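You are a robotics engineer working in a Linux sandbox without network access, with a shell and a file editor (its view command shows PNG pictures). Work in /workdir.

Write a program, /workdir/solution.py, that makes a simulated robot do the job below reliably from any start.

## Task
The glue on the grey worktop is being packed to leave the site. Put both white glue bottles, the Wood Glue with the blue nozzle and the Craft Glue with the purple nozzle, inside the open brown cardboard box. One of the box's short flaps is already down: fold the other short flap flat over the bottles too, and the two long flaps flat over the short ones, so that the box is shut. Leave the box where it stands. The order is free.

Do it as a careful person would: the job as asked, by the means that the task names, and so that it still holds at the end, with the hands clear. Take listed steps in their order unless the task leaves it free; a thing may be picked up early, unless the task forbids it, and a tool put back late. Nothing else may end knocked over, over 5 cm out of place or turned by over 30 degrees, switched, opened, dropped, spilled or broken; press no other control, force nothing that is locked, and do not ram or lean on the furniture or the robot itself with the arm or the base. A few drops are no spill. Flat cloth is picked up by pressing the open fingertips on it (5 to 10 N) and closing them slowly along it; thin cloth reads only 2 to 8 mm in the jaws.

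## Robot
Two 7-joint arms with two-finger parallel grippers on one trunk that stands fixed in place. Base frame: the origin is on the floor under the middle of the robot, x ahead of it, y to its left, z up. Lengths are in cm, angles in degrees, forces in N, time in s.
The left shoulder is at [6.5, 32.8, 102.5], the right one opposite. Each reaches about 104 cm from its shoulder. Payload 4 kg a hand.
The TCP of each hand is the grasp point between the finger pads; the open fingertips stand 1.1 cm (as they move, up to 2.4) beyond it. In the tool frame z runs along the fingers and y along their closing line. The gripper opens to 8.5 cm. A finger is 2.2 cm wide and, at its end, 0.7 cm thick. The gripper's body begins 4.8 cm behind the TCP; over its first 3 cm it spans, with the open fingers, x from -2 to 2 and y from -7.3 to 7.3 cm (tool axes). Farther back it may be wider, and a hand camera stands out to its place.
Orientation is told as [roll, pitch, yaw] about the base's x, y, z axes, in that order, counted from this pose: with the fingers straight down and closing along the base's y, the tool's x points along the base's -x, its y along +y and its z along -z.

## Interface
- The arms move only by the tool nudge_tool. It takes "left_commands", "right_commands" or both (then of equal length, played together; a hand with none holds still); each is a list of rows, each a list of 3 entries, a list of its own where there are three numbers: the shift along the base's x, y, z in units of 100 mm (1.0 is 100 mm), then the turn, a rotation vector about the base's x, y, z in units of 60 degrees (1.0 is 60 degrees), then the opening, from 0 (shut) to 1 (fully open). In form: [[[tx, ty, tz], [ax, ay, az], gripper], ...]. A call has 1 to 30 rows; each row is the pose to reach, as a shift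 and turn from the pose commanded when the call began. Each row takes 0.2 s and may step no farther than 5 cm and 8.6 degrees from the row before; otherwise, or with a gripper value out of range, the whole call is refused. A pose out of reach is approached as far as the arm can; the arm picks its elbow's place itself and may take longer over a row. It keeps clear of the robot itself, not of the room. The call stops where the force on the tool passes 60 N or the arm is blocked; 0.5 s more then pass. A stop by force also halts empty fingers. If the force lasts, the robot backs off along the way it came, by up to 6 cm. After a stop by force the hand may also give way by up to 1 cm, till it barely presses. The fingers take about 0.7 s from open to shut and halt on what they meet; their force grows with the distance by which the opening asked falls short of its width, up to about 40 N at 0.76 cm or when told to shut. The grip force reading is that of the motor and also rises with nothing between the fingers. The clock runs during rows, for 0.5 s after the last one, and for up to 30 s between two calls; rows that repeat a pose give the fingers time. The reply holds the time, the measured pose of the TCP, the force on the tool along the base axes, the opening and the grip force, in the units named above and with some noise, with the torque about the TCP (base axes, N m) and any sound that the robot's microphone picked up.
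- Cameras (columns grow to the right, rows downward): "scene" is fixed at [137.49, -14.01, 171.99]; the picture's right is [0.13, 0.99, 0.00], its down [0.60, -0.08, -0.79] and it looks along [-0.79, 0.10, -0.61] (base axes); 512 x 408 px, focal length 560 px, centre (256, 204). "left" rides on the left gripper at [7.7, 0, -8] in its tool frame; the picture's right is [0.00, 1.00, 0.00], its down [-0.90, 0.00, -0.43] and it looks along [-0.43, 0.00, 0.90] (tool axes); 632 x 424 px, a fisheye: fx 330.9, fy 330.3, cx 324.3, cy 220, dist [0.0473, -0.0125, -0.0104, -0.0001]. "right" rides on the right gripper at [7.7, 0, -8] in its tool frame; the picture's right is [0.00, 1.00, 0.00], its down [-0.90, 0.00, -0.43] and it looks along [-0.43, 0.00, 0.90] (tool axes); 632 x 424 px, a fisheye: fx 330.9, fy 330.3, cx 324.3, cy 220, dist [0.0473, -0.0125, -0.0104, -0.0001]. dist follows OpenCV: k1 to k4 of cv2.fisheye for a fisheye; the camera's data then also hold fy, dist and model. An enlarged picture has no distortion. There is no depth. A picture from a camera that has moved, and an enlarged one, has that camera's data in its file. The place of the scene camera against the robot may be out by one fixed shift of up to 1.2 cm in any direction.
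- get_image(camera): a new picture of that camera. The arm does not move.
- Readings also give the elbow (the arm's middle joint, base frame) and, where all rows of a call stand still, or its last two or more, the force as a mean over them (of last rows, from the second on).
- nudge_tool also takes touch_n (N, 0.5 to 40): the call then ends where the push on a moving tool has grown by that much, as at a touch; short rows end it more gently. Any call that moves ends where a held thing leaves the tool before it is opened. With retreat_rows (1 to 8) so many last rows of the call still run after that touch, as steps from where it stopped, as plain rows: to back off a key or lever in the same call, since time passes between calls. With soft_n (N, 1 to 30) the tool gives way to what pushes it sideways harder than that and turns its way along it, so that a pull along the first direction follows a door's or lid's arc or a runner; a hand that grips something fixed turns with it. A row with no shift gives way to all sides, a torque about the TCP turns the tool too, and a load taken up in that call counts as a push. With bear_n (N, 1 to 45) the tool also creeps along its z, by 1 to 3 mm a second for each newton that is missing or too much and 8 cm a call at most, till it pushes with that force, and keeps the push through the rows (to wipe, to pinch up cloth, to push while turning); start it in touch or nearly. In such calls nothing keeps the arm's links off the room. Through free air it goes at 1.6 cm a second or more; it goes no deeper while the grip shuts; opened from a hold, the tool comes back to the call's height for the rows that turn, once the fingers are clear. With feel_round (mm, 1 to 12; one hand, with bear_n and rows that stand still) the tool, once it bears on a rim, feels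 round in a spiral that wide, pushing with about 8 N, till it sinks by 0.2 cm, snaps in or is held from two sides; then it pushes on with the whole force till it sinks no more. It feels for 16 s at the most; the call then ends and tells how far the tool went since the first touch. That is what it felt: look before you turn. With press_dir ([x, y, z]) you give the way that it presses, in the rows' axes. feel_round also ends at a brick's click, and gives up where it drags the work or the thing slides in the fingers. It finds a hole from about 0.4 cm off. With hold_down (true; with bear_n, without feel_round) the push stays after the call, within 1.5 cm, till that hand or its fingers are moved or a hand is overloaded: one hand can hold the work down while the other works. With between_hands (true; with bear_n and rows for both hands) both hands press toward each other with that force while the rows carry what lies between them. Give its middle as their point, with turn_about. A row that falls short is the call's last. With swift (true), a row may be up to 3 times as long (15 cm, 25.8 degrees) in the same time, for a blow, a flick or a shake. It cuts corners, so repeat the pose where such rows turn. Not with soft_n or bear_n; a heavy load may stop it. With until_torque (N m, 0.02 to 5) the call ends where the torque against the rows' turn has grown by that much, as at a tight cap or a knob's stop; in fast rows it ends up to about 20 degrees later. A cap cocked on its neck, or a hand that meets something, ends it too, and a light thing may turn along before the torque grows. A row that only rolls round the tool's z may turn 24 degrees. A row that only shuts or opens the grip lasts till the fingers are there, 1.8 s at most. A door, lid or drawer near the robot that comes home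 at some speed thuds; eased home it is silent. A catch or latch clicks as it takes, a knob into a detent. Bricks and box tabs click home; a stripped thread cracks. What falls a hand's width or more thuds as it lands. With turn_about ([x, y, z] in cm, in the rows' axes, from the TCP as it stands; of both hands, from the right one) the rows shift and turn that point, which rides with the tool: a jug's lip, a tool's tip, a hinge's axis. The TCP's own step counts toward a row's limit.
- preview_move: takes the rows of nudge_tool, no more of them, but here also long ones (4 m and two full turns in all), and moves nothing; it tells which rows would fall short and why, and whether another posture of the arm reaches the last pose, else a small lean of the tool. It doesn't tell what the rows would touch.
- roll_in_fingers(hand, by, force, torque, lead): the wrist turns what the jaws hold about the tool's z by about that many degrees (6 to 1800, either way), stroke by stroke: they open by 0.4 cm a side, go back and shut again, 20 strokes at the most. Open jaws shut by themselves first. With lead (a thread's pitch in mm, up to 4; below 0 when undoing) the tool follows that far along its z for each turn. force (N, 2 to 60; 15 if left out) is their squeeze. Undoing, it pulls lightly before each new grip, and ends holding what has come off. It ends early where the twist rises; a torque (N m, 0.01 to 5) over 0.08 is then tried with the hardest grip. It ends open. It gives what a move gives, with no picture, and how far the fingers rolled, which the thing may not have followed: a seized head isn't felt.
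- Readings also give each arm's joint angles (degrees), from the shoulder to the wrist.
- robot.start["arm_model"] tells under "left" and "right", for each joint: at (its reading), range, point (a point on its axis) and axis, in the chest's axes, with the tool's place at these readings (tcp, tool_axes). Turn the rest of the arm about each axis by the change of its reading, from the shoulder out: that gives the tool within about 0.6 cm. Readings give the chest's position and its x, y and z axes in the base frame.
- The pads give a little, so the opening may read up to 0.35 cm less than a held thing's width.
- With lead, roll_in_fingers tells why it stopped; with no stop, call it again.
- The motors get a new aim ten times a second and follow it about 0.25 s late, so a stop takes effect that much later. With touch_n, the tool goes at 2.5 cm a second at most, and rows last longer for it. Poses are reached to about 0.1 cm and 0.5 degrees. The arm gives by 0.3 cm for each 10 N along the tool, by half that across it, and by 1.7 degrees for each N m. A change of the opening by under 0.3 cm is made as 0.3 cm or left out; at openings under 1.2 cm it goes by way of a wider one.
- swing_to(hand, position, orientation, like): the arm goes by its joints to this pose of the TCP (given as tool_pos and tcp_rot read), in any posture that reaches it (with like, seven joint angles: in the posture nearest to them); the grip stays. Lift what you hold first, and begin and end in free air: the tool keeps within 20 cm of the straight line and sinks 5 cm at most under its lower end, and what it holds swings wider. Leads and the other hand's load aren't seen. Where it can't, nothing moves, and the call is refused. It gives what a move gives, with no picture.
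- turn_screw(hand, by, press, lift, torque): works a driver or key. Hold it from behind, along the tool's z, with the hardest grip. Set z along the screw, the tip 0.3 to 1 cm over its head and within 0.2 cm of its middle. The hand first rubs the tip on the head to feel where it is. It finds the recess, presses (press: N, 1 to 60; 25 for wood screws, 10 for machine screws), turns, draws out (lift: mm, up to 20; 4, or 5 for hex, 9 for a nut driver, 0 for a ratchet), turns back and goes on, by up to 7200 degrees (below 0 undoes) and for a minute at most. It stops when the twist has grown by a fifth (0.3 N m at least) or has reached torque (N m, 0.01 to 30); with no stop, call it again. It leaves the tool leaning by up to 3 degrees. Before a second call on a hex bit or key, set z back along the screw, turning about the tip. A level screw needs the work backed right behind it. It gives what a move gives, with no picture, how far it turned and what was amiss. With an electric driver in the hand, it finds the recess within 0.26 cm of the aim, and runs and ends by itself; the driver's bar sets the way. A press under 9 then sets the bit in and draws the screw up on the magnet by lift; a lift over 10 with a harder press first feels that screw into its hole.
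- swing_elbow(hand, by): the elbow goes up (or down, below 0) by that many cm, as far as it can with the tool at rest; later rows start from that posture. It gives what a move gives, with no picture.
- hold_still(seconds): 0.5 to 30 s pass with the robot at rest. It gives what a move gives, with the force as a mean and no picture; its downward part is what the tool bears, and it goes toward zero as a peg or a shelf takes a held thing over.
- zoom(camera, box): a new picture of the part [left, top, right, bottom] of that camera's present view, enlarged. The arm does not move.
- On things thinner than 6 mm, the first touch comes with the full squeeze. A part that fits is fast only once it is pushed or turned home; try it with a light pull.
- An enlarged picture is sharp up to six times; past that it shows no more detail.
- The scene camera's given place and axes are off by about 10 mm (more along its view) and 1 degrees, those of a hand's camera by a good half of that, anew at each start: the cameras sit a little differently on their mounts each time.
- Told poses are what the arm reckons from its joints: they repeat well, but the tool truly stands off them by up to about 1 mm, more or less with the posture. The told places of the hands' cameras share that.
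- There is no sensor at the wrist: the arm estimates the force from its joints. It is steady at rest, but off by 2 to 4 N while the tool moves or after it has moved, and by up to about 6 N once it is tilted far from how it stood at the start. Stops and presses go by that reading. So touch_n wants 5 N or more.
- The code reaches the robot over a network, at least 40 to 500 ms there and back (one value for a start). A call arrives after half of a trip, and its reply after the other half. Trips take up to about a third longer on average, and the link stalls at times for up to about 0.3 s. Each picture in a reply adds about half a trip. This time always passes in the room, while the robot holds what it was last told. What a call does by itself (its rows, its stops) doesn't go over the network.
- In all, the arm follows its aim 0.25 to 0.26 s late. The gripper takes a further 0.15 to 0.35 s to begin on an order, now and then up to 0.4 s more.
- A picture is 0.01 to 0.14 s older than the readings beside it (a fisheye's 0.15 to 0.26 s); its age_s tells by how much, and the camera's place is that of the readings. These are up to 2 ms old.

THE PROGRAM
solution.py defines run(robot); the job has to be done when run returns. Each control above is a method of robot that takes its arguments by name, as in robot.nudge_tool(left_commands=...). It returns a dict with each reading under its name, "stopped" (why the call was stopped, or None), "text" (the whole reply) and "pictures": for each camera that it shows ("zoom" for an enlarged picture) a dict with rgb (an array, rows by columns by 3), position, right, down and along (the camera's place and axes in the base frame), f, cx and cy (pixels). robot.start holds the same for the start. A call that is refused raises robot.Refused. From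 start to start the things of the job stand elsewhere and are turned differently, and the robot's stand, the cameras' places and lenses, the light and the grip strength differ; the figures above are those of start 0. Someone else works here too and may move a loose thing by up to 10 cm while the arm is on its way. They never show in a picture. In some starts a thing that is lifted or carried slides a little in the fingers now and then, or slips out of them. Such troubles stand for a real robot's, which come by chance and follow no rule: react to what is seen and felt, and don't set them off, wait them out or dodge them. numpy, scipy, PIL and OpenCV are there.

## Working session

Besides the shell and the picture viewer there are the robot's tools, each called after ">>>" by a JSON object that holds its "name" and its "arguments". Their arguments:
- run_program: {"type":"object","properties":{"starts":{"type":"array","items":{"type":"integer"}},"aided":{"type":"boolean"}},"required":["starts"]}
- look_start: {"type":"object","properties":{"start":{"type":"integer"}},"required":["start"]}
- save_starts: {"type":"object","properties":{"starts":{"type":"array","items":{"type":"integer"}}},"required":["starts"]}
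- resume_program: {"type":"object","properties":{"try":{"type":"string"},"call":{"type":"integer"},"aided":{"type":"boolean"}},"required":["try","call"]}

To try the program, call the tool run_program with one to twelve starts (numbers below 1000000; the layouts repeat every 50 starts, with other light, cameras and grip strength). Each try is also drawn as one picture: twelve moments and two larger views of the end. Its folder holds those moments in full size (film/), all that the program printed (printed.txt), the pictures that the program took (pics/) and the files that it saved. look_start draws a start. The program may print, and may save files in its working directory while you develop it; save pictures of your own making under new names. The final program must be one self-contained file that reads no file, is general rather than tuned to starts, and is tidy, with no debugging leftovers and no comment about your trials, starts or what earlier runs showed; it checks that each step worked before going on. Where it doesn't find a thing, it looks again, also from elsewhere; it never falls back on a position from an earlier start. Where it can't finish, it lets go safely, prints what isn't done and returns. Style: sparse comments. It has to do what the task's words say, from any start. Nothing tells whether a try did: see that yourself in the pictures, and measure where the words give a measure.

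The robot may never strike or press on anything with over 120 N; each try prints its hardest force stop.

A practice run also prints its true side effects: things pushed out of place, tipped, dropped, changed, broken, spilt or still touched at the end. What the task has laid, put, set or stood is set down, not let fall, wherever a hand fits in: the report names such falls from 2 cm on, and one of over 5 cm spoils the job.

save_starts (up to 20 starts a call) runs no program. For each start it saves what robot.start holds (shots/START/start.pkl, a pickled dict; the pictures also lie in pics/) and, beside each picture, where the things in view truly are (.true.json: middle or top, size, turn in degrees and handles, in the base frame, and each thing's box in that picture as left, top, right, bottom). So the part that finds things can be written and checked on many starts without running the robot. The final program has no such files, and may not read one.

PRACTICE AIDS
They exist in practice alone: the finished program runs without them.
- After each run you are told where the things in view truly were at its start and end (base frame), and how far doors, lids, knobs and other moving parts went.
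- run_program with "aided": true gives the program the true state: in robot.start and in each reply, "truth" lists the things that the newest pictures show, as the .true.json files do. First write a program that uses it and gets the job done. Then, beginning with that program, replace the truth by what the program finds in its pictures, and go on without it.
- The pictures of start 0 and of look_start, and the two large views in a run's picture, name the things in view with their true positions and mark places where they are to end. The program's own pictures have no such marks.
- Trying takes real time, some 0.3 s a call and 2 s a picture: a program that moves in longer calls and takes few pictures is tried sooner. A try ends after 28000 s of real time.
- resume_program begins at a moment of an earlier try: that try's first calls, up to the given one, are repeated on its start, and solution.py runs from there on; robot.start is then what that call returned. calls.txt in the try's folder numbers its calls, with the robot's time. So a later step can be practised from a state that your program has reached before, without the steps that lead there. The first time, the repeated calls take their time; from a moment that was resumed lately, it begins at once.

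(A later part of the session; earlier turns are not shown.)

```bash
cd /workdir/dev; cat p5_job.py
```

```text
# ---------------------------------------------------------------- the job

VIEW_ANGLES = ((32, 0), (45, 40), (45, -40), (15, 0))  # from straight down, and to the side
AROUND_BOX = [(u, v) for u in (-32, 0, 32) for v in (-27, 0, 27) if u or v]
BOX_ZONE = [(*(np.outer([58, 110], way) + (WORKTOP + 21) * UP), 15.0) for way in level(np.arange(-90.0, 91, 12))]


class Job:
    def __init__(self, robot):
        self.hands = Hands(robot)
        self.eyes = Eyes(self.hands)
        self.arms = self.hands.arms
        self.rng = np.random.default_rng(1)
        self.bottles = {}
        self.unsure, self.unseen = set(BOTTLES), set()
        self.evidence, self.drags, self.surveyed = {}, dict.fromkeys(BOTTLES, 0), []

    @property
    def box(self):
        return self.eyes.box

    def packed(self, name):
        bottle = self.bottles.get(name)
        return bottle is not None and self.box.holds(np.array([bottle.at(4.0), bottle.cap])).all()

    def world(self, arm, without=None):
        capsules = [(np.array([0, 0, 60.0]), np.array([0, 0, 220.0]), 6.0)]
        capsules += [c for other in self.arms if other is not arm for c in other.capsules()]
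        capsules += [c for name, bottle in self.bottles.items() if name != without for c in bottle.capsules()]
        if self.box is None:  # keep above everywhere that it might be
            return World(Box(200, 0, 0), capsules + BOX_ZONE)
        return World(self.box, capsules, self.eyes.worktop)

    # ------------------------------------------------------------ getting about

    def ready_pose(self, arm):
        heading = arm.side * max(arm.side * heading_of(self.world(arm).box.origin - arm.shoulder) + 35, 12)
        return np.r_[(arm.shoulder + 42 * level(heading))[:2], WORKTOP + 49, heading, 58, 0]

    def unfold(self, arm):
        for q in plan_unfolding(arm, self.world(arm), self.ready_pose(arm), self.rng):
            self.hands.swing(arm, q)

    def travel(self, arm, goal):
        keys = plan_transit(arm, self.world(arm), goal, self.rng)
        if keys is not None:
            self.hands.must_play(arm, keys[1:])
        return keys is not None

    def rest(self, *arms):
        """Back to the ready pose, with the elbow up."""
        for arm in arms:
            goal = self.ready_pose(arm)
            if gaps_to(arm.pose, goal, 4.0, 10.0) < 1:
                continue
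            for _ in range(4):
                if self.travel(arm, goal):
                    break
                self.hands.play(arm, shifted(backed(arm.pose, 3.0), 2 * UP), touch_n=8)
            else:
                raise Trouble(f"{arm.hand} arm: no clear way back")
            with suppress(Trouble):
                self.make_roomy(arm)

    def make_roomy(self, arm):
        roomy = arm.roomy_posture(arm.pose)
        off = np.degrees(np.abs(roomy - arm.q).max())
        sunk = np.subtract(*arm.forward(np.array([roomy, arm.q]))[2][:, 3, 2])
        if sunk > 10:
            self.hands.call("swing_elbow", hand=arm.hand, by=float(sunk))
        if off > 60:
            self.unfold(arm)
        elif off > 20:
            self.hands.swing(arm, roomy)

    def reach(self, arm, goal):
        """Goes there with the other arm at rest, if need be by way of the ready pose."""
        self.rest(*(other for other in self.arms if other is not arm))
        if self.travel(arm, goal):
            return True
        self.rest(arm)
        return self.travel(arm, goal)

    def go(self, arm, goal):
        if not self.reach(arm, goal):
            raise Trouble(f"{arm.hand} arm: no clear way")

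    def look(self, arms, target, distance, **wish):
        """Views of the target, by whichever of these arms gets the best; none where neither gets any."""
        plans = [(*plan_view(arm, self.world(arm), target, self.rng, distance, **wish), arm) for arm in arms]
        poses, _, arm = min(plans, key=lambda plan: plan[1])
        views = []
        for pose in poses:
            if not self.reach(arm, pose):
                return []
            views.append(self.eyes.take(arm))
        return views

    # ------------------------------------------------------------ knowing the box

    def find_box(self):
        """Finds the box roughly, and brings the arms into their working postures."""
        first = self.eyes.take()
        for arm in self.arms:
            self.hands.play(arm, shifted(arm.pose, 11 * UP))
        self.eyes.find_box([self.eyes.take(), first])
        for arm in self.arms:
            with suppress(Trouble):
                self.unfold(arm)
        for heading, pitch in product((0, 30, -30, 60, -60), (45, 25)):
            if self.box is None:
                views = self.look(self.arms, 72 * level(heading) + (WORKTOP + 20) * UP, 55, pitch=pitch)
                self.rest(*self.arms)
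                self.eyes.find_box(views + [self.eyes.take()])
        if self.box is None:
            raise Trouble("the box was not found")

    def views_of_box(self):
        views = []
        for arm in self.arms:
            for distance, pitch, aside, roll in ((56, 42, -25, 0), (50, 28, 0, 35), (52, 45, 15, -35)):
                views += self.look([arm], self.box.place(0.0, 0.0, 20.0), distance, pitch=pitch,
                                   aside=arm.side * aside, roll=arm.side * roll)
        self.rest(*self.arms)
        return views + [self.eyes.take()]

    def measure_box(self):
        for _ in range(3):
            with suppress(*SETBACKS):
                views = self.views_of_box()
                if self.eyes.calibrate(views):
                    return views
                self.eyes.find_box(views[::-1])
        raise Trouble("the box could not be measured")

    def check_box(self, *views):
        return self.eyes.follow_box([self.eyes.take(), *views])

    def review_box(self):
        self.rest(*self.arms)
        self.check_box()
        if self.eyes.doubted:
            self.eyes.settle_box(self.views_of_box()[::-1])

    # ------------------------------------------------------------ knowing the bottles

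    def survey(self):
        """Maps the worktop round the box, as far as it has not been seen."""
        for place in self.box.place(*np.transpose(AROUND_BOX), 0.0):
            if self.eyes.worktop.unseen(place) and not any(np.linalg.norm(place - p) < 5 for p in self.surveyed):
                self.surveyed.append(place)
                views = self.look(self.arms, place, 46, pitch=25, baseline=5.0)
                if views:
                    self.eyes.map_worktop(views, self.bottles.values())
        self.rest(*self.arms)

    def hunting_places(self):
        inside = [(11, 7), (11, -7), (-3, 7), (-3, -7), (-13, 0)]
        farther = 58 * level(np.arange(0.0, 360, 45))[:, :2]
        places = self.box.place(*np.vstack([inside, AROUND_BOX, farther]).T, 8.0)
        return places[np.linalg.norm(places[:, :2], axis=1) < 110]

    def locate(self, name):
        """Confirms a bottle's place from close by, hunting round and inside the box if need be."""
        last = self.bottles[name].cap if name in self.bottles else self.box.origin
        leads = [(-np.linalg.norm(place - last) / 100, place) for place in self.hunting_places()]
        leads += [(0.6, last)] if name in self.bottles else []
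        scene, looked = self.eyes.take(), []
        for _ in range(28):
            leads += [(score, bottle.cap) for score, bottle in sightings(name, [scene], self.box)[:2]]
            visits = np.array([sum(np.linalg.norm((place - p)[:2]) < 8 for p in looked) for _, place in leads])
            best = np.argmax([score for score, _ in leads] - 0.5 * visits)
            looked.append(np.maximum(leads[best][1], [-np.inf, -np.inf, WORKTOP + 5]))
            pitch, aside = VIEW_ANGLES[visits[best] % len(VIEW_ANGLES)]
            views = self.look(self.arms, looked[-1], 38, pitch=pitch, aside=aside, baseline=5.0)
            scene = self.eyes.take()
            self.eyes.follow_box([scene, *views])
            found = sightings(name, views, self.box)[:2]
            if found and found[0][0] > 1.0 - 0.15 * visits[best]:
                self.bottles[name], self.evidence[name] = found[0][1], views
                self.eyes.map_worktop(views, self.bottles.values())
                return True
            leads += [(score, bottle.cap) for score, bottle in found]
        return False

    def find_bottles(self):
        for name in sorted(self.unsure):
            if not self.locate(name):
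                self.unseen.add(name)
                # one that fell into the box and shows nowhere is taken to lie under the folded flap
                if not self.packed(name):
                    self.bottles.pop(name, None)
            self.unsure.remove(name)

    def glance(self, name, arm, expected):
        """Checks with the hand's camera that a bottle is where it is expected, and refines its place."""
        view = self.eyes.take(arm)
        views = [view] if expected.standing() else self.evidence[name] + [view]
        seen = next((bottle for _, bottle in sightings(name, views, self.box)
                     if np.linalg.norm(bottle.cap - expected.cap) < 2.0
                     and angle_between(bottle.axis, expected.axis) < 30), None)
        if not expected.standing():
            seen = None if missing(name, expected, view, self.box) else seen or expected
        if seen is None:
            self.unsure.add(name)
        else:
            self.bottles[name], self.evidence[name] = seen, views
        return seen

    # ------------------------------------------------------------ planning the bottles' ways

    def arms_near(self, bottle):
        return [arm for arm in self.arms if np.linalg.norm(bottle.cap - arm.shoulder) < 104] or self.arms

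    def arms_for_box(self):
        reaches = [np.linalg.norm(self.box.opening() - arm.shoulder) for arm in self.arms]
        return [arm for arm, reach in zip(self.arms, reaches) if reach < min(reaches) + 12]

    def carries(self, name, bottle, extra=(), **options):
        return [Carry(arm, self.world(arm, name).plus(extra), bottle, flip=flip, **options)
                for arm in self.arms_near(bottle) for flip in ([False] if bottle.standing() else [False, True])]

    def free_spots(self, name, arms, shared=False):
        """Spots where one of these arms, or each, could easily take the bottle; the nearest and easiest first."""
        bottle, box, worktop = self.bottles[name], self.box, self.eyes.worktop
        grid = np.arange(-100.0, 101, 3)
        spots = np.stack(np.broadcast_arrays(grid[:, None], grid, WORKTOP + CAP_HEIGHT), -1).reshape(-1, 3)
        spots = spots[worktop.free(spots) & (np.abs(box.local(spots)[:, :2]) > BOX_HALF + 5).any(1)]
        efforts = np.full((len(arms), len(spots)), np.inf)
        for arm, effort in zip(arms, efforts):
            near = np.linalg.norm(spots - arm.shoulder, axis=1) < 94
            if near.any():
                effort[near] = grasp_effort(arm, self.world(arm, name), spots[near], (42, 70) if shared else (30, 42))
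        effort = efforts.max(0) if shared else efforts.min(0)
        effort += np.linalg.norm((spots - bottle.cap)[:, :2], axis=1) / 5
        effort += (np.maximum(16 - worktop.from_edge(spots), 0) / 6) ** 2
        chosen = []
        while np.isfinite(effort).any() and len(chosen) < 8:
            chosen.append(spots[np.argmin(effort)])
            effort[np.linalg.norm(spots - chosen[-1], axis=1) < 6.5] = np.inf
        return [box.local(spot)[:2] for spot in chosen]

    def routes_via(self, name, spots, *later):
        """Routes into the box on which the bottle is first stood at one of these spots, then at the later ones."""
        routes = []
        for spot in spots:
            route, bottle = [], self.bottles[name]
            for stop in (spot, *later, None):
                route.append(best_of(self.carries(name, bottle, favoured=stop, into_box=stop is None), self.rng, 600))
                bottle = route[-1].delivered()
                if route[-1].fault >= 1:
                    break
            if route[0].fault < 1:
                routes.append(route)
            if max(plan.fault for plan in route) < 0.8:
                break
        return routes

    def plan_standing(self, name):
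        """The first move for a standing bottle: into the box, to a better spot, or toward the other arm."""
        route = [best_of(self.carries(name, self.bottles[name]), self.rng, 1200)]
        if route[0].fault > 0.9 or route[0].cost > 12:
            self.survey()
            spots = self.free_spots(name, self.arms_for_box())
            route = min([route] + self.routes_via(name, spots), key=difficulty)
            if spots and difficulty(route) > 12:
                last = min(spots, key=lambda spot: np.linalg.norm(self.box.place(*spot, 0.0)))
                shared = self.free_spots(name, self.arms, shared=True)
                route = min([route] + self.routes_via(name, shared, last), key=difficulty)
        return route[0] if difficulty(route) < 1e3 else None

    def plan_fallen(self, name):
        """The way to stand a fallen bottle up or, where that is awkward, to draw it to a better place."""
        bottle, move = self.bottles[name], None
        nearest = min(self.arms, key=lambda arm: np.linalg.norm(bottle.cap - arm.shoulder))
        for arms in (self.arms_for_box(), [nearest]):
            routes = self.routes_via(name, self.free_spots(name, arms))
            move = min(routes, key=difficulty)[0] if routes else move
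            if move and move.fault < 0.8:
                return move
        if self.drags[name] == 1 and not move:
            self.survey()
        if self.drags[name] < (1 if move else 5) and self.box.support(bottle.at(7.0)) == WORKTOP:
            drag = best_of([Drag(arm, self.world(arm, name), bottle) for arm in self.arms_near(bottle)], self.rng)
            if drag.fault < 1:
                return drag
        return move

    def plan_pair(self, direct):
        """The first bottle's way into the box, chosen to leave room for the second."""
        options = []
        for first, second in (list(direct), list(direct)[::-1]):
            like = direct[first]
            for favoured in ((-2, -8), (-2, 8), (13, -8), (13, 8)):
                plan = Carry(like.arm, like.world, like.bottle, np.array(favoured))
                if plan.solve(self.rng, 450):
                    beside_it = self.carries(second, self.bottles[second], plan.delivered().capsules())
                    then = best_of(beside_it, self.rng, 450)
                    plan.favoured = plan.values[2:4].copy()
                    if plan.solve(self.rng, 0):
                        options.append((plan.cost + rank(then), first, plan))
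            if options and min(option[0] for option in options) < 9:
                break
        return min(options, key=lambda option: option[0])[1:] if options else None

    def plan_next(self, names):
        """Which bottle to move next and how, or None."""
        direct = {}
        for name in names:
            move = (self.plan_standing if self.bottles[name].standing() else self.plan_fallen)(name)
            if isinstance(move, Carry) and move.into_box:
                direct[name] = move
            elif move:
                return name, move
        choice = self.plan_pair(direct) if len(direct) > 1 else None
        return choice or min(direct.items(), key=lambda item: item[1].cost, default=None)

    # ------------------------------------------------------------ moving the bottles

    def close_in(self, name, plan):
        """Brings the open hand round the bottle, looking on the way; False if things have moved."""
        arm = plan.arm
        self.hands.grip(arm, plan.open_width)
        self.go(arm, backed(plan.path()[0], plan.STANDOFF))
        if not self.check_box():
            return False
        for distance in (4.5, 0.0, 0.0):
            seen = self.glance(name, arm, plan.bottle)
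            if seen is None:
                self.hands.must_play(arm, backed(plan.path()[0], plan.STANDOFF))
                return False
            plan.bottle = seen
            goal = backed(plan.path()[0], distance)
            if gaps_to(arm.pose, goal, 0.3, 4.0) > 1:
                self.hands.must_play(arm, goal, cm=1.5, **({} if plan.by_cap else {"touch_n": 10}))
        return True

    def replan(self, name, plan, keep=False, blocked=False):
        """The key poses for the rest of the way, from the arm's posture as it is now."""
        arm, held = plan.arm, plan.bottle_at(plan.arm.pose)
        plan.world = self.world(arm, name).plus([(held.at(-2.5), held.at(-2.0), 2.0)] if blocked else [])
        plan.bottle, plan.holding = held, arm.pose
        if not (keep and plan.solve(self.rng, 0)) and not plan.solve(self.rng, 1200):
            raise Trouble(f"no way on with the {name}")
        return list(plan.path()[1:])

    def carry(self, name, plan, trail):
        """Takes the held bottle to just over its place; gives the height at which it will touch down."""
        arm, hands = plan.arm, self.hands
        keys, slide, stops = self.replan(name, plan, keep=True), 0.0, 0
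        while len(keys) > 1:
            goal = shifted(keys[0], slide * UP)
            stop = hands.play(arm, goal, cm=1.5, degrees=3.0, **({"touch_n": 12} if len(keys) < 4 else {}))
            if stop:
                hands.call("hold_still", seconds=1.0)
            if not hands.holding(arm):
                return None
            if arm.width < plan.least_width:
                if len(trail) == 1:
                    raise Trouble(f"the {name} was gripped badly")
                slide = 2.5
            if stop and gaps_to(arm.pose, goal, 1.5, 4.0) > 1:
                stops += 1
            else:
                trail.append(arm.pose)
                keys.pop(0)
            if stops > 4:
                raise Trouble(f"the {name} met something on its way")
            blocked = stop and stops in (2, 4)
            if blocked or plan.into_box and len(keys) > 2 and not self.check_box(self.eyes.take(arm)):
                keys = self.replan(name, plan, blocked=blocked)
        return keys[0][2] + slide

    def fetch(self, name, plan):
        arm, hands = plan.arm, self.hands
        if not self.close_in(name, plan):
            return
        hands.grip(arm, 0.0)
        trail = [arm.pose]
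        try:
            height = self.carry(name, plan, trail)
        except SETBACKS:
            height = trail[0][2]
            hands.play(arm, trail[:0:-1] or arm.pose, cm=1.5, degrees=3.0)
        set_down = hands.holding(arm)
        if set_down:
            hands.lower(arm, height, 3.0)
        self.bottles[name], self.evidence[name] = plan.bottle_at(arm.pose), []
        hands.grip(arm, plan.open_width)
        if set_down:
            hands.must_play(arm, backed(arm.pose, 6.0), cm=1.5)
        if not set_down or self.glance(name, arm, self.bottles[name]) is None:
            self.expect_fall(name)

    def let_go(self):
        """Sets down whatever a hand still holds."""
        for arm in filter(self.hands.holding, self.arms):
            self.hands.lower(arm, self.box.support(arm.pose[:3]) + CAP_HEIGHT, CAP_HEIGHT - 3)
            self.hands.grip(arm, FULL_OPENING)
            self.hands.play(arm, backed(arm.pose, 6.0), cm=1.5, touch_n=10)

    def expect_fall(self, name):
        """The bottle is somewhere below where it was last held, and may have hit the other."""
        middle = self.bottles[name].at(7.0)
        self.bottles[name] = Bottle([*middle[:2], self.box.support(middle) + CAP_HEIGHT])
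        self.unsure |= {other for other, bottle in self.bottles.items()
                        if other == name or not self.packed(other) and np.linalg.norm((bottle.cap - middle)[:2]) < 30}

    def drag(self, name, plan):
        arm, hands = plan.arm, self.hands
        hands.grip(arm, 0.0)
        self.go(arm, plan.path()[0])
        if not self.check_box() or self.glance(name, arm, plan.bottle) is None:
            return
        plan.bottle = self.bottles[name]
        _, over, first, last, _ = plan.path()
        hands.must_play(arm, over, cm=1.5, touch_n=10)
        hands.lower(arm, first[2], 2.0)
        hands.play(arm, np.r_[last[:2], arm.pose[2], last[3:]], cm=0.8, bear_n=8, press_dir=[0, 0, -1])
        self.bottles[name] = Bottle(plan.bottle.cap + (arm.pose - first)[:3] * [1, 1, 0], plan.bottle.axis)
        self.unsure.add(name)
        self.drags[name] += 1
        hands.must_play(arm, np.r_[arm.pose[:2], over[2] + 2, arm.pose[3:]])

    def pack(self):
        setbacks = 0
        for _ in range(30):
            try:
                self.let_go()
                self.review_box()
                self.find_bottles()
                names = [name for name in self.bottles if not self.packed(name)]
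                if not names:
                    return
                self.clear_opening(range(3))
                self.rest(*self.arms)
                choice = self.plan_next(names)
                if choice is None:
                    raise Trouble(f"no way found for the {' or the '.join(names)}")
                (self.drag if isinstance(choice[1], Drag) else self.fetch)(*choice)
            except SETBACKS:
                setbacks += 1
                if setbacks > 6:
                    raise
                self.unsure |= {name for name in self.bottles if not self.packed(name)}

    # ------------------------------------------------------------ flaps

    def strokes(self, flap, last, fingers=(0,), box=None):
        plans = []
        for arm in self.arms:
            world = self.world(arm)
            world.box = box or world.box
            plans += [Stroke(arm, world, flap, last, finger) for finger in fingers]
        return best_of(plans, self.rng, 1200)

    def plan_fold(self, flap):
        """The next stroke toward getting this flap flat."""
        whole, angle = self.strokes(flap, FLAT), self.box.angles[flap]
        if whole.cost < 3.5 and whole.fault < 1 or angle < -50:
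            return whole
        part = self.strokes(flap, min(-20.0, angle - 30), (0, 1, -1))
        best = min(whole, part, key=rank)
        if flap == 0 and rank(best) > 4.5:
            for other in (1, 2):
                if self.box.angles[other] < WIDE_OPEN - 5:
                    easier = self.strokes(0, part.last, (0, 1, -1), self.box.with_angle(other, WIDE_OPEN))
                    if rank(easier) < 0.75 * rank(best):
                        opener = self.strokes(other, WIDE_OPEN)
                        if opener.fault < 1:
                            return opener
        return best

    def push(self, stroke):
        """Makes the stroke and looks at what it did."""
        if stroke.fault >= 1:
            raise Trouble(f"no way found to turn the {FLAP_NAMES[stroke.flap]}")
        arm, hands, poses = stroke.arm, self.hands, stroke.path()
        hands.grip(arm, stroke.width)
        self.go(arm, poses[0])
        if not self.check_box(self.eyes.take(arm)):
            return
        if stroke.last > FLAT:
            hands.must_play(arm, poses[1:], cm=1.2)
        else:
            hands.must_play(arm, np.vstack([poses[1:-3], shifted(poses[-2], UP)]), cm=1.2)
            hands.lower(arm, poses[-2, 2], 1.0)
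            hands.must_play(arm, shifted(arm.pose, 4 * UP))
        self.eyes.box = self.box.with_angle(stroke.flap, stroke.last)
        self.check_box(*self.look([arm], self.box.place(0.0, 0.0, 22.0), 50, pitch=42))

    def clear_opening(self, flaps):
        """Opens again any of these flaps that has been knocked in."""
        for flap in flaps:
            if self.box.angles[flap] < 0:
                self.rest(*self.arms)
                self.push(self.strokes(flap, 35.0, (0, 1, -1)))

    def open_flaps(self):
        """The flaps still to fold, in order: the short one, then the nearer long one."""
        longs = sorted((1, 2), key=lambda flap: np.linalg.norm(self.box.flap_frame(flap, np.float64(0))[0][:2]))
        return [flap for flap in [0] + longs if not self.box.flat(flap)]

    def shut(self):
        setbacks = 0
        for _ in range(16):
            try:
                self.review_box()
                flaps = self.open_flaps()
                if not flaps:
                    return
                if flaps[0] == 0:
                    self.clear_opening((1, 2))
                self.push(self.plan_fold(flaps[0]))
            except SETBACKS:
                setbacks += 1
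                if setbacks > 4:
                    raise

    # ------------------------------------------------------------ the whole

    def work(self):
        self.find_box()
        views = self.measure_box()
        for name in BOTTLES:
            self.bottles.update((name, bottle) for _, bottle in sightings(name, views, self.box)[:1])
        self.pack()
        if all(map(self.packed, BOTTLES)):
            self.shut()

    def withdraw(self):
        if self.box is not None:
            self.let_go()
            self.rest(*self.arms)

    def left_undone(self):
        if self.box is None:
            return ["nothing is packed"]
        return ([f"the {name} is not in the box" for name in BOTTLES if not self.packed(name)]
                + [f"the {name} could not be seen" for name in sorted(self.unseen)]
                + [f"the {FLAP_NAMES[flap]} is not folded flat" for flap in self.open_flaps()])


def run(robot):
    job = Job(robot)
    for stage in (job.work, job.withdraw):
        try:
            stage()
        except SETBACKS as trouble:
            print(f"Stopped: {trouble}.")
    undone = job.left_undone()
    print("Not done: " + "; ".join(undone) + "." if undone else "Both bottles are in the box and it is shut.")
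```

```bash
cd /workdir/dev; cat p4_robot.py
```

```text
# ---------------------------------------------------------------- hands and eyes

class Hands:
    """The robot's controls, with the arms' state kept up to date."""

    def __init__(self, robot):
        self.robot = robot
        self.arms = [Arm(robot.start, hand) for hand in HANDS]
        self.asked = dict.fromkeys(HANDS, 1.0)

    def call(self, control, **arguments):
        try:
            reply = getattr(self.robot, control)(**arguments)
        except self.robot.Refused as refusal:
            raise Trouble(f"{control} was refused: {refusal}")
        for arm in self.arms:
            arm.read(reply)
        return reply

    def play(self, arm, keys, cm=3.0, degrees=6.0, **options):
        """Moves through the key poses and settles; gives why the arm stopped, or None."""
        poses, lags = finely(np.vstack([arm.pose, keys]), cm, degrees), 0
        while len(poses):
            part = np.array_split(poses, (len(poses) + 28) // 29)[0]
            part, poses = np.vstack([part, part[-1]]), poses[len(part):]
            shifts = (part - arm.pose)[:, :3] / 10
            turns = Rotation.from_matrix(axes_of(part) @ axes_of(arm.pose).T).as_rotvec(degrees=True) / 60
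            rows = [[shift, turn, self.asked[arm.hand]] for shift, turn in zip(shifts.tolist(), turns.tolist())]
            stop = self.call("nudge_tool", **{arm.hand + "_commands": rows}, **options)["stopped"]
            gaps = gaps_to(arm.pose, part, 1.0, 2.5)
            arm.pose = pose_of(arm.pose[:3], axes_of(arm.pose), part[np.argmin(gaps)])
            lags += gaps[-1] > 1
            if stop or lags > 2 or gaps[-1] > 1 and "bear_n" in options:
                return stop or "it fell short"
            if gaps[-1] > 1:
                poses = finely(np.vstack([arm.pose, part[np.argmin(gaps):-1], poses]), cm, degrees)
        return None

    def must_play(self, arm, keys, **options):
        stop = self.play(arm, keys, **options)
        if stop:
            raise Trouble(f"{arm.hand} arm: {stop}")

    def lower(self, arm, height, beyond):
        """Straight down to a touch that is expected at this height."""
        goal = np.r_[arm.pose[:2], height - beyond, arm.pose[3:]]
        for _ in range(4):
            before = arm.pose[2]
            self.play(arm, goal, cm=0.2, touch_n=5)
            # a stop well above that height may be no more than a waver of the force reading
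            if arm.pose[2] < height + 0.8 or before - arm.pose[2] < 0.4:
                return

    def grip(self, arm, width):
        self.asked[arm.hand] = width / FULL_OPENING
        if abs(width - arm.width) > 0.2:
            self.call("nudge_tool", **{arm.hand + "_commands": [[[0, 0, 0], [0, 0, 0], self.asked[arm.hand]]] * 2})

    def holding(self, arm):
        return self.asked[arm.hand] == 0 and arm.width > 0.4

    def swing(self, arm, q):
        """Goes by the joints, in steps short enough to stay on the straight way."""
        steps = int(np.degrees(np.abs(q - arm.q).max()) / 70) + 1
        for like in between(np.array([arm.q, q]), [steps]):
            tcp, axes = (v[0] for v in arm.forward(like[None])[:2])
            told = Rotation.from_matrix(axes @ FINGERS_DOWN).as_euler("xyz", degrees=True)
            stop = self.call("swing_to", hand=arm.hand, position=tcp.tolist(), orientation=told.tolist(),
                             like=np.degrees(like).tolist())["stopped"]
            arm.pose = pose_of(arm.pose[:3], axes_of(arm.pose))
            if stop:
                raise Trouble(f"{arm.hand} arm: {stop}")


class Eyes:
    """The cameras, and what they have shown of the box and the worktop."""
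    SAME_BOX = np.array([0.7, 0.7, 2, 5, 5, 5, 5])

    def __init__(self, hands):
        self.hands = hands
        self.mounts = {camera: np.zeros(6) for camera in CAMERAS}
        self.box, self.worktop = None, Worktop()
        self.doubted, self.false_alarms = None, [np.zeros(7)]

    def take(self, arm=None):
        camera = arm.hand if arm else "scene"
        picture = self.hands.robot.get_image(camera=camera)["pictures"][camera]
        spheres = np.vstack([other.spheres() for other in self.hands.arms])
        apart = np.linalg.norm(spheres[:, :3] - picture["position"], axis=1) > spheres[:, 3] + 1.5
        return View(picture, camera, self.mounts, spheres[apart])

    def find_box(self, views):
        for some in (views, views[:1]):
            self.mounts.update({camera: np.zeros(6) for camera in CAMERAS})
            boxes = [box for view in some[:2] for box in likely_boxes(view, Box(55, 0, 0), 70, 180, 12)]
            share, box = best_box(some, boxes, ["scene"])
            if share > 0.5:
                self.box = best_box(some, [box, box.end_for_end()], ["scene"])[1]
                return

    def calibrate(self, views):
        """Fits the box and the cameras' mounts together; tells whether every view agrees."""
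        self.box = fit_box(views, self.box, np.array([4, 4, 4, 1, 1, 1, 0.1]), (30, 20, 14, 9, 6, 4, 3, 3), CAMERAS)
        self.box = max(self.box, self.box.end_for_end(), key=lambda box: merit(views, box))
        return all(found > 0.45 * expected - 8 for found, expected in (agreement([view], self.box) for view in views))

    def map_worktop(self, pair, bottles):
        known = World(self.box, [capsule for bottle in bottles for capsule in bottle.capsules()])
        self.worktop.add(stereo_points(*pair, self.box, bottles), known)

    def follow_box(self, views):
        """Keeps the box up to date; tells whether it and its flaps were where they were thought to be."""
        before = self.box
        expected = agreement(views, before)[1]
        covered = before.flat(0) and before.angles[1:3].min() < -45

        def consider(box):
            box = fit_box(views, box, np.array([1, 1, 2, 0.01 if covered else 3, 3, 3, 0.01]), (9, 6, 4, 3))
            if merit(views, box) > merit(views, self.box) + 5 + 0.04 * expected:
                self.box = box

        consider(before)
        if agreement(views, self.box)[0] < 0.65 * expected:
            boxes = [box for view in views[:2] for box in likely_boxes(view, before, 14, 30, 8 // len(views[:2]))]
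            consider(best_box(views, boxes)[1] or before)
        for flap in (1, 2) if covered else (0, 1, 2):
            angles = np.r_[self.box.angles[flap], np.arange(FLAT, FULLY_OPEN + 1, 2.5)]
            merits = sum(flap_merits(view, self.box, flap, angles) for view in views)
            if merits.max() > merits[0] + 7 + 2 * len(views):
                self.box = self.box.with_angle(flap, angles[np.argmax(merits)])
        if (np.abs(self.box.values() - before.values() - self.false_alarms) < self.SAME_BOX).all(1).any():
            self.box = before
        else:
            self.doubted = self.doubted or before
        return self.box is before

    def settle_box(self, views):
        """Decides from many views whether a change that a few of them showed is real."""
        before, change = self.doubted, self.box.values() - self.doubted.values()
        self.box = max(before, self.box, key=lambda box: merit(views, box))
        self.follow_box(views)
        if (np.abs(self.box.values() - before.values()) < self.SAME_BOX).all():
            self.false_alarms.append(change)
        self.doubted = None
```

```bash
cd /workdir/dev; cat p3_view.py; cat debug.py
```

```text
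# ---------------------------------------------------------------- pictures

MOUNT_SPREAD = np.array([0.4, 0.4, 0.8, 0.4, 0.4, 0.4])


def sample(image, pixels):
    flat = np.float32(pixels).reshape(-1, 2)
    parts = [cv2.remap(image, flat[None, i:i + 30000], None, cv2.INTER_LINEAR, borderMode=cv2.BORDER_REPLICATE)[0]
             for i in range(0, len(flat), 30000)]
    return np.concatenate(parts or [np.zeros((0, *image.shape[2:]))]).reshape(*pixels.shape[:-1], *image.shape[2:])


def hue_and_saturation(lab):
    return heading_of(lab[..., 1:]), np.hypot(lab[..., 1], lab[..., 2]) / (lab[..., 0] + 16)


def brownness(lab):
    hue, saturation = hue_and_saturation(lab)
    return ramp(np.abs(hue - 76), 26, 15) * ramp(saturation, 0.06, 0.14) * ramp(saturation, 0.68, 0.56)


class View:
    """A picture with its camera. A mount is the shift and turn by which a camera is off."""

    def __init__(self, picture, camera, mounts, robot_spheres):
        self.camera, self.mounts, self.robot_spheres = camera, mounts, robot_spheres
        self.rgb = np.ascontiguousarray(picture["rgb"], np.uint8)
        self.origin = np.array(picture["position"], float)
        self.axes = np.column_stack([picture[k] for k in ("right", "down", "along")]).astype(float)
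        self.focal = np.array([picture["f"], picture.get("fy", picture["f"])], float)
        self.centre = np.array([picture["cx"], picture["cy"]], float)
        self.size = np.array(self.rgb.shape[1::-1])
        self.dist = picture.get("dist")
        self.lab = cv2.cvtColor(cv2.GaussianBlur(np.float32(self.rgb) / 255, (0, 0), 0.7), cv2.COLOR_RGB2Lab)
        light = self.lab[..., :1] + 16
        tint = (self.lab[..., 1:] / light)[::4, ::4].reshape(-1, 2)
        greys = tint[(np.linalg.norm(tint, axis=1) < 0.14) & (light[::4, ::4].ravel() > 45)]
        if len(greys) > 800:
            self.lab[..., 1:] -= light * np.median(greys, axis=0)

    def frame(self, mount=None):
        mount = self.mounts[self.camera] if mount is None else mount
        turn = Rotation.from_rotvec(mount[3:], degrees=True).as_matrix()
        return self.origin + self.axes @ mount[:3], self.axes @ turn

    @property
    def eye(self):
        return self.frame()[0]

    def bend(self, angle):
        return angle * np.polyval([*self.dist[::-1], 1.0], angle * angle)

    def project(self, points, mount=None):
        eye, axes = self.frame(mount)
        p = (points - eye) @ axes
        if self.dist is None:
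            return p[..., :2] / np.maximum(p[..., 2:], 1e-3) * self.focal + self.centre
        radius = np.maximum(np.linalg.norm(p[..., :2], axis=-1, keepdims=True), 1e-9)
        angle = np.minimum(np.arctan2(radius, p[..., 2:]), 1.45)
        return p[..., :2] / radius * self.bend(angle) * self.focal + self.centre

    def rays(self, pixels):
        p = (pixels - self.centre) / self.focal
        if self.dist is not None:
            radius = np.maximum(np.linalg.norm(p, axis=-1, keepdims=True), 1e-9)
            angles = np.linspace(0, 1.45, 400)
            p = p / radius * np.tan(np.interp(radius, self.bend(angles), angles))
        return unit(np.concatenate([p, np.ones_like(p[..., :1])], -1)) @ self.frame()[1].T

    def within(self, pixels, border=2):
        return ((pixels > border) & (pixels < self.size - 1 - border)).all(-1)

    def behind(self, points, spheres):
        middles, radii = spheres[:, :3] - self.eye, spheres[:, 3]
        sight = points - self.eye
        nearest = unit(sight) @ middles.T
        along = np.clip(nearest, 0, np.linalg.norm(sight, axis=-1)[..., None])
        return (dot(middles, middles) - 2 * along * nearest + along ** 2 < radii ** 2).any(-1)

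    def shows(self, points, box, slack=0.8):
        sight = points - self.eye
        return (self.within(self.project(points)) & ~self.behind(points, self.robot_spheres)
                & (box.first_hit(self.eye, unit(sight)) > np.linalg.norm(sight, axis=-1) - slack))


# ---------------------------------------------------------------- finding the box

class Outline:
    """Points on the edges that the box should show in a view, and where the picture has them."""

    def __init__(self, view, box, parts=range(5), spacing=1.2):
        eye, rows = view.eye, [np.zeros((0, 5))]
        middles, frames, halves = box.slabs()
        for part in parts:
            half, seen_from = halves[part], (eye - middles[part]) @ frames[part]
            for i, j, k in ((0, 1, 2), (1, 2, 0), (2, 0, 1)):
                for sj, sk in ((1, 1), (1, -1), (-1, 1), (-1, -1)):
                    if half[i] > 1 and (sj * seen_from[j] > half[j]) != (sk * seen_from[k] > half[k]):
                        row = np.zeros((int(2 * half[i] / spacing), 5))
                        row[:, i] = np.linspace(0.8 - half[i], half[i] - 0.8, len(row))
                        row[:, [j, k, 3, 4]] = sj * half[j], sk * half[k], part, i
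                        rows.append(row)
        rows = np.vstack(rows)
        self.view, self.local, self.part = view, rows[:, :3], rows[:, 3].astype(int)
        points = self.points(box)
        tangents = frames[self.part, :, rows[:, 4].astype(int)]
        outward = unit(np.cross(tangents, points - eye))
        outward *= np.sign(dot(outward, points - middles[self.part]))[:, None]
        self.pixels = view.project(points)
        along = unit(view.project(points + 0.2 * tangents) - self.pixels)
        self.normals = along[:, ::-1] * [1, -1]
        self.normals *= np.sign(dot(self.normals, view.project(points + 0.2 * outward) - self.pixels))[:, None]
        distance = np.linalg.norm(points - eye, axis=1)
        behind = box.first_hit(eye, unit(points + 0.9 * outward - eye)) - distance
        keep = view.shows(points, box) & (behind > 2.5) & view.within(self.pixels, 6)
        self.trust = np.where(behind > 200, 1.0, 0.5)
        # the rim and the seams show as edges however the flaps stand, so what lines up with them proves nothing
        to_rim = (WORKTOP + FLAPS[1, 2] - eye[2]) / np.minimum(points[:, 2:] - eye[2], -1e-3)
        u, v, _ = np.abs(box.local(eye + to_rim * (points - eye))).T
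        lines = np.abs([u - BOX_HALF[0], v - BOX_HALF[1], u - FLAPS[0, 1] + FLAPS[0, 4], v]).min(0)
        self.proof = self.trust * ((lines > 1.0) | (u > BOX_HALF[0] + 1) | (v > BOX_HALF[1] + 1))
        for name in ("local", "part", "pixels", "normals", "trust", "proof"):
            setattr(self, name, getattr(self, name)[keep])

    def points(self, box):
        middles, frames, _ = box.slabs()
        return middles[self.part] + np.einsum("nij,nj->ni", frames[self.part], self.local)

    def match(self, reach):
        """The offset of the likeliest edge along each normal, and how clear that edge is."""
        self.reach, steps = reach, np.arange(-reach - 4, reach + 5)
        line = self.pixels[:, None] + steps[:, None] * self.normals[:, None]
        side = 1.2 * self.normals[:, None, ::-1] * [1, -1]
        lab = sum(sample(self.view.lab, line + k * side) for k in (-1, 0, 1)) / 3
        change = (lab[:, 2:-4] - lab[:, 4:-2]) * [0.6, 1, 1]
        contrast = np.linalg.norm(change, axis=-1)
        brown = brownness(lab)
        inner, outer = brown[:, :-6], brown[:, 6:]
        clear = contrast / (contrast + 4) * (0.15 + 0.85 * inner) * (1 - 0.4 * outer * (self.trust[:, None] > 0.9))
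        peak = (contrast[:, 1:-1] >= contrast[:, :-2]) & (contrast[:, 1:-1] >= contrast[:, 2:])
        best = np.argmax(peak * clear[:, 1:-1] * np.exp(-0.5 * (steps[4:-4] / (1.2 * reach)) ** 2), 1)
        rows = np.arange(len(best))
        a, b, c = (contrast[rows, best + k] for k in range(3))
        self.offsets = best - reach + np.clip(0.5 * (c - a) / np.maximum(2 * b - a - c, 1e-6), -0.5, 0.5)
        self.clarity = peak[rows, best] * ramp(clear[rows, best + 1], 0.1, 0.5)
        return self

    def found(self):
        return self.clarity * ramp(np.abs(self.offsets) / self.reach, 0.73, 0.4)

    def misses(self, box, mount):
        return dot(self.view.project(self.points(box), mount) - self.pixels, self.normals) - self.offsets


def fit_box(views, box, spread, reaches, cameras=()):
    """Fits the box, and the mounts of these cameras, to the edges in the views."""
    mounts = views[0].mounts
    values = np.concatenate([box.values()] + [mounts[c] for c in cameras])
    prior = np.r_[box.values(), np.zeros(6 * len(cameras))]
    spread = np.concatenate([spread] + [MOUNT_SPREAD * (2.2 if c == "scene" else 1) for c in cameras])

    def misses(v, outlines):
        tried = dict(mounts, **dict(zip(cameras, v[7:].reshape(-1, 6))))
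        return np.concatenate([o.misses(Box(*v[:3], v[3:7]), tried[o.view.camera]) for o in outlines])

    for reach in reaches:
        outlines = [Outline(view, box).match(reach) for view in views]
        trust = np.concatenate([o.trust * o.clarity for o in outlines])
        miss = misses(values, outlines)
        jac = np.column_stack([misses(values + 0.01 * e, outlines) - miss for e in np.eye(len(values))]) / 0.01
        step = np.zeros(len(values))
        for width in np.geomspace(reach, max(0.8, reach / 6), 8):
            weight = trust / (1 + ((miss + jac @ step) / width) ** 2) ** 2 / (2 + width ** 2)
            step = -np.linalg.solve((jac.T * weight) @ jac + np.diag(spread ** -2.0),
                                    jac.T @ (weight * miss) + (values - prior) / spread ** 2)
        values = values + step
        values[3:7] = np.clip(values[3:7], FLAT, FULLY_OPEN)
        box = Box(*values[:3], values[3:7])
        mounts.update(zip(cameras, values[7:].reshape(-1, 6)))
    return box


def agreement(views, box, parts=range(5), reach=3):
    """How many of the box's expected edge points the views show, and how many there are."""
    outlines = [Outline(view, box, parts).match(reach) for view in views]
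    return sum(o.found() @ o.proof for o in outlines), sum(o.proof.sum() for o in outlines)


def merit(views, box, parts=range(5), reach=3):
    found, expected = agreement(views, box, parts, reach)
    return found - 0.35 * expected


def face_points(box, flap):
    hinge, along, up, _ = box.flap_frame(flap, box.angles[flap])
    s, r = np.meshgrid(np.linspace(-0.92, 0.92, 16) * FLAPS[flap, 3], np.linspace(0.1, 0.9, 7) * FLAPS[flap, 4])
    return hinge + s.reshape(-1, 1) * along + r.reshape(-1, 1) * up


def flap_merits(view, box, flap, angles):
    """How well a view bears out each angle: by the flap's edges, and by cardboard showing where
    otherwise the room or the dark inside of the box would."""
    faces = np.vstack([face_points(box, other) for other in range(4)])
    faces = faces[view.shows(faces, box)]
    lit = np.percentile(sample(view.lab[..., 0], view.project(faces)), 70) if len(faces) else 60
    merits = []
    for angle in angles:
        tried = box.with_angle(flap, angle)
        points = face_points(tried, flap)
        rays, lab = unit(points - view.eye), sample(view.lab, view.project(points))
        beyond = tried.first_hit(view.eye, rays, skip=flap)
        u, v, height = box.local(view.eye + (beyond[:, None] - 0.3) * rays).T
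        inside = (np.abs(u) < BOX_HALF[0]) & (np.abs(v) < BOX_HALF[1]) & (height < 16)
        brown = brownness(lab)
        evidence = (beyond > 1e3) * (1.6 * brown - 1.2) + inside * (2 * brown * ramp(lab[:, 0] / lit, 0.5, 0.75) - 1)
        weight = view.shows(points, tried) * np.abs(rays @ tried.flap_frame(flap, angle)[3])
        merits.append(merit([view], tried, [flap], 4) + evidence @ weight)
    return np.array(merits)


def likely_boxes(view, like, shift, turn, count):
    """Where a box, shifted and turned from this one by up to so much, best fits the brown in a view."""
    grid, yaws = np.arange(-shift, shift + 1, 2.0), like.yaw + np.arange(-turn, turn + 1, min(turn / 5, 10))
    places = like.origin + np.stack(np.broadcast_arrays(grid[:, None], grid, 0), -1).reshape(-1, 3)
    lab = cv2.GaussianBlur(view.lab, (0, 0), 1.5)
    brown = np.float32(brownness(view.lab))
    places = places[sample(cv2.GaussianBlur(brown, (0, 0), 12), view.project(places + 20 * UP)) > 0.15]
    brown = cv2.GaussianBlur(brown, (0, 0), 1.5)
    rays = view.rays(np.mgrid[:view.size[1]:4, :view.size[0]:4][::-1].transpose(1, 2, 0))
    at_flaps = view.eye + rays * (WORKTOP + 28 - view.eye[2]) / np.minimum(rays[..., 2:], -0.1)
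    unhidden = np.float32(~view.behind(at_flaps, view.robot_spheres))
    middles, frames, halves = Box(0, 0, 0, like.angles).slabs()
    run = np.linspace(-0.8, 0.8, 6)
    rim = np.array([(s, 1, 0, 1) for s in run] + [(e, s, e, 0) for e in (1, -1) for s in run[::2] + 0.2])
    pairs = np.concatenate([middles[f] + (rim[:, :2] * halves[f, :2] + d * rim[:, 2:])[None] @ frames[f, :, :2].T
                            for f in range(4) for d in (-1.6, 1.6)]).reshape(4, 2, -1, 3)
    scores = []
    for yaw in yaws:
        pixels = view.project((pairs @ Box(0, 0, yaw).axes.T)[None] + (places * [1, 1, 0])[:, None, None, None])
        b, colour = sample(brown, pixels), sample(lab, pixels)
        step = np.linalg.norm((colour[:, :, 0] - colour[:, :, 1]) * [0.6, 1, 1], axis=-1)
        edges = b[:, :, 0] * (0.7 + ramp(step, 2, 14) - 0.3 * b[:, :, 1])
        shown = sample(unhidden, pixels[:, :, 0] / 4) * view.within(pixels[:, :, 0])
        scores.append((edges * shown).sum((1, 2)) / (shown.sum((1, 2)) + 20))
    scores, boxes = np.array(scores), []
    while len(boxes) < count and scores.size and scores.max() > 0:
        k, place = np.unravel_index(np.argmax(scores), scores.shape)
        boxes.append(Box(*places[place, :2], yaws[k], like.angles))
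        apart = np.linalg.norm(places - places[place], axis=1)
        scores[np.ix_(np.abs(wrap(yaws - yaws[k])) < 18, apart < 6)] = 0
        scores[:, apart < 20] *= 0.95
    return boxes


def best_box(views, boxes, cameras=()):
    """Fits each of these boxes; gives the share of the best one's edges that is seen, and that box."""
    mounts = views[0].mounts
    before, best = dict(mounts), (0.0, None, dict(mounts))
    for box in boxes:
        box = fit_box(views, box, np.array([4, 4, 8, 1, 1, 1, 0.01]), (14, 9, 6, 4), cameras)
        found, expected = agreement(views, box)
        best = max(best, (found / (expected + 20), box, dict(mounts)), key=lambda item: item[0])
        mounts.update(before)
    mounts.update(best[2])
    return best[:2]


# ======== development only
import pickle,time,sys,traceback
np.set_printoptions(precision=1,suppress=True,linewidth=250)
D=dict(t=0,truth={},rec=[],job=None,T0=time.time(),brief=[]); LOG=open('log.txt','w')
def log(*a,brief=False):
    s=' '.join(('%.2f'%x if isinstance(x,(float,np.floating)) else str(x)) for x in a); LOG.write('[%.0f] %s\n'%(D['t'],s)); LOG.flush()
    if brief: D['brief'].append(s)
def tb(b):
    T=[t for t in D.get('T',[]) if t['name']=='glue bottle']
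    if not T or b is None: return ''
    t=min(T,key=lambda t:np.linalg.norm(t['centre']-b.at(8.75))); return 'err%s tilt%s/%.0f yaw%s/%.0f'%(b.at(8.75)-t['centre'],t.get('tilt'),angle_between(b.axis,UP),t.get('yaw'),heading_of(b.axis))
def bs(b): return 'None' if b is None else '%s%s'%(b.cap,'' if b.axis[2]>.999 else (b.axis*100).round().astype(int))
def wrap_(owner,name,after=None,before=None):
    f=getattr(owner,name) if owner else globals()[name]
    def w(*a,**k):
        if before: before(*a,**k)
        r=f(*a,**k)
        if after: after(r,*a,**k)
        return r
    setattr(owner,name,w) if owner else globals().__setitem__(name,w)
def on_call(r,s,control,**k):
    D['t']=r.get('time_s',D['t']); D['n']=D.get('n',0)+1
    if control!='get_image': D['reply']=r
    if control=='get_image':
        cam=k['camera']; D['T']=r.get('truth',[]); J=D['job']; f=sys._getframe(2); names=[]
        while f and len(names)<3:
            if f.f_code.co_name not in('w','<listcomp>','take'): names.append(f.f_code.co_name)
            f=f.f_back
        D['rec'].append(dict(cam=cam,caller='/'.join(names),truth=D['T'],reply={a:b for a,b in D['reply'].items() if a not in('pictures','truth','text')},pic={a:b for a,b in r['pictures'][cam].items() if a!='rgb'},
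            box=J.box and J.box.values(),mounts={c:m.copy() for c,m in J.eyes.mounts.items()},bottles={n:(b.cap,b.axis) for n,b in J.bottles.items()}))
        pickle.dump(D['rec'],open('rec.pkl','wb'))
    if r.get('stopped') and not('as much as was asked' in r['stopped'] and k.get('touch_n')==5): log('STOP',r['stopped'][:110],'call',D['n'],brief=True)
wrap_(Hands,'call',on_call)
wrap_(Hands,'play',lambda r,s,arm,keys,**k: r=='it fell short' and log('SHORT',arm.pose,np.atleast_2d(keys)[-1],np.degrees(arm.q),brief=True))
wrap_(Hands,'lower',lambda r,s,arm,h,b: log(' lowered to',arm.pose[2]-h,'w',arm.width))
wrap_(Hands,'grip',lambda r,s,arm,w: w==0 and log(' grip',arm.width,'call',D['n']))
wrap_(Trouble,'__init__',lambda r,s,m: log('TROUBLE',m,'call',D.get('n'),brief=True))
def boxerr(box):
    T=D.get('T',[]); b=[t for t in T if t['name']=='cardboard box']
    return '' if not b or box is None else 'true %s %s %s'%(b[0]['centre'][:2],b[0]['yaw'],[t['now'] for t in T if 'flap' in t['name']])
wrap_(Eyes,'find_box',lambda r,s,v: log('find_box',r,s.box and s.box.values(),boxerr(s.box)))
wrap_(Eyes,'calibrate',lambda r,s,v: log('calibrate',r,s.box.values(),boxerr(s.box),[round(float(f/(e+.01)),2) for f,e in(agreement([x],s.box) for x in v)],brief=not r))
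wrap_(Eyes,'follow_box',lambda r,s,v: (not r or np.any(D['b0']!=s.box.values())) and log('BOX' if not r else 'box',len(v),D['b0'],'>',s.box.values(),boxerr(s.box),brief=not r),lambda s,v: D.__setitem__('b0',s.box.values()))
wrap_(None,'sightings',lambda r,n,v,box: log('  sight',n[0],len(v),'pic',len(D['rec']),' '.join('%.1f%s'%(s,bs(b)) for s,b in r[:3]),tb(r[0][1]) if r else ''))
wrap_(Job,'locate',lambda r,s,n: log('located',n,r,bs(s.bottles.get(n)),brief=not r or not s.bottles[n].standing()))
wrap_(Job,'glance',lambda r,s,n,arm,e: r is None and log('GONE',n[0],bs(e),'pic',len(D['rec']),brief=True))
wrap_(Job,'fetch',lambda r,s,n,p: log('left',n[0],bs(s.bottles.get(n)),'packed',s.packed(n)),
      lambda s,n,p: (log('%s%s%s%s:%.0f/%.2f'%(n[0],p.arm.hand[0],'' if p.by_cap else '-up','' if p.into_box else '-STAGE',p.cost,p.fault),brief=True),log(' keys','call',D['n'],str(p.path().round().astype(int)).replace('\n',''))))
wrap_(Job,'drag',None,lambda s,n,p: (log('%s%s-DRAG:%.0f/%.2f'%(n[0],p.arm.hand[0],p.cost,p.fault),brief=True),log(' keys','call',D['n'],str(p.path().round().astype(int)).replace('\n',''))))
def dump(job,*a):
    D.setdefault('states',{})[D['n']]=dict(box=job.box.values(),mounts={c:m.copy() for c,m in job.eyes.mounts.items()},bottles={n:(b.cap,b.axis) for n,b in job.bottles.items()},unsure=set(job.unsure),worktop={k:np.copy(v) if v is not None else None for k,v in vars(job.eyes.worktop).items()})
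    pickle.dump(D['states'],open('states.pkl','wb'))
wrap_(Job,'review_box',None,dump); wrap_(Job,'plan_next',None,dump)
wrap_(Job,'expect_fall',None,lambda s,n: log('FALL',n[0],s.box.local(s.bottles[n].at(0.)).round().astype(int),brief=True))
wrap_(Job,'push',None,lambda s,p: (log('f%d%s%s>%.0f:%.2f'%(p.flap,p.arm.hand[0],'*'*abs(p.finger),p.last,p.fault),brief=True),log(' call',D['n'],p.values[:5])))
wrap_(Eyes,'settle_box',lambda r,s,v: log('settled',s.box.values(),'false alarms',len(s.false_alarms)-1,brief=True))
_work=Job.work
def work(s):
    try: _work(s)
    except Trouble: raise
    except Exception: log(traceback.format_exc(),brief=True); raise
Job.work=work
wrap_(Job,'__init__',lambda r,s,robot: D.__setitem__('job',s))
_run=run
class Proxy:
    def __init__(s,r): s.r=r; D['reply']=r.start
    def __getattr__(s,k): return getattr(s.r,k)
    def get_image(s,camera): r=s.r.get_image(camera=camera); on_call(r,None,'get_image',camera=camera); return r
def run(robot):
    robot=Proxy(robot)
    try: _run(robot)
    except Exception: log(traceback.format_exc(),brief=True)
    print('%.0fs/%.0fs'%(D['t'],time.time()-D['T0']),' | '.join(D['brief']))
```

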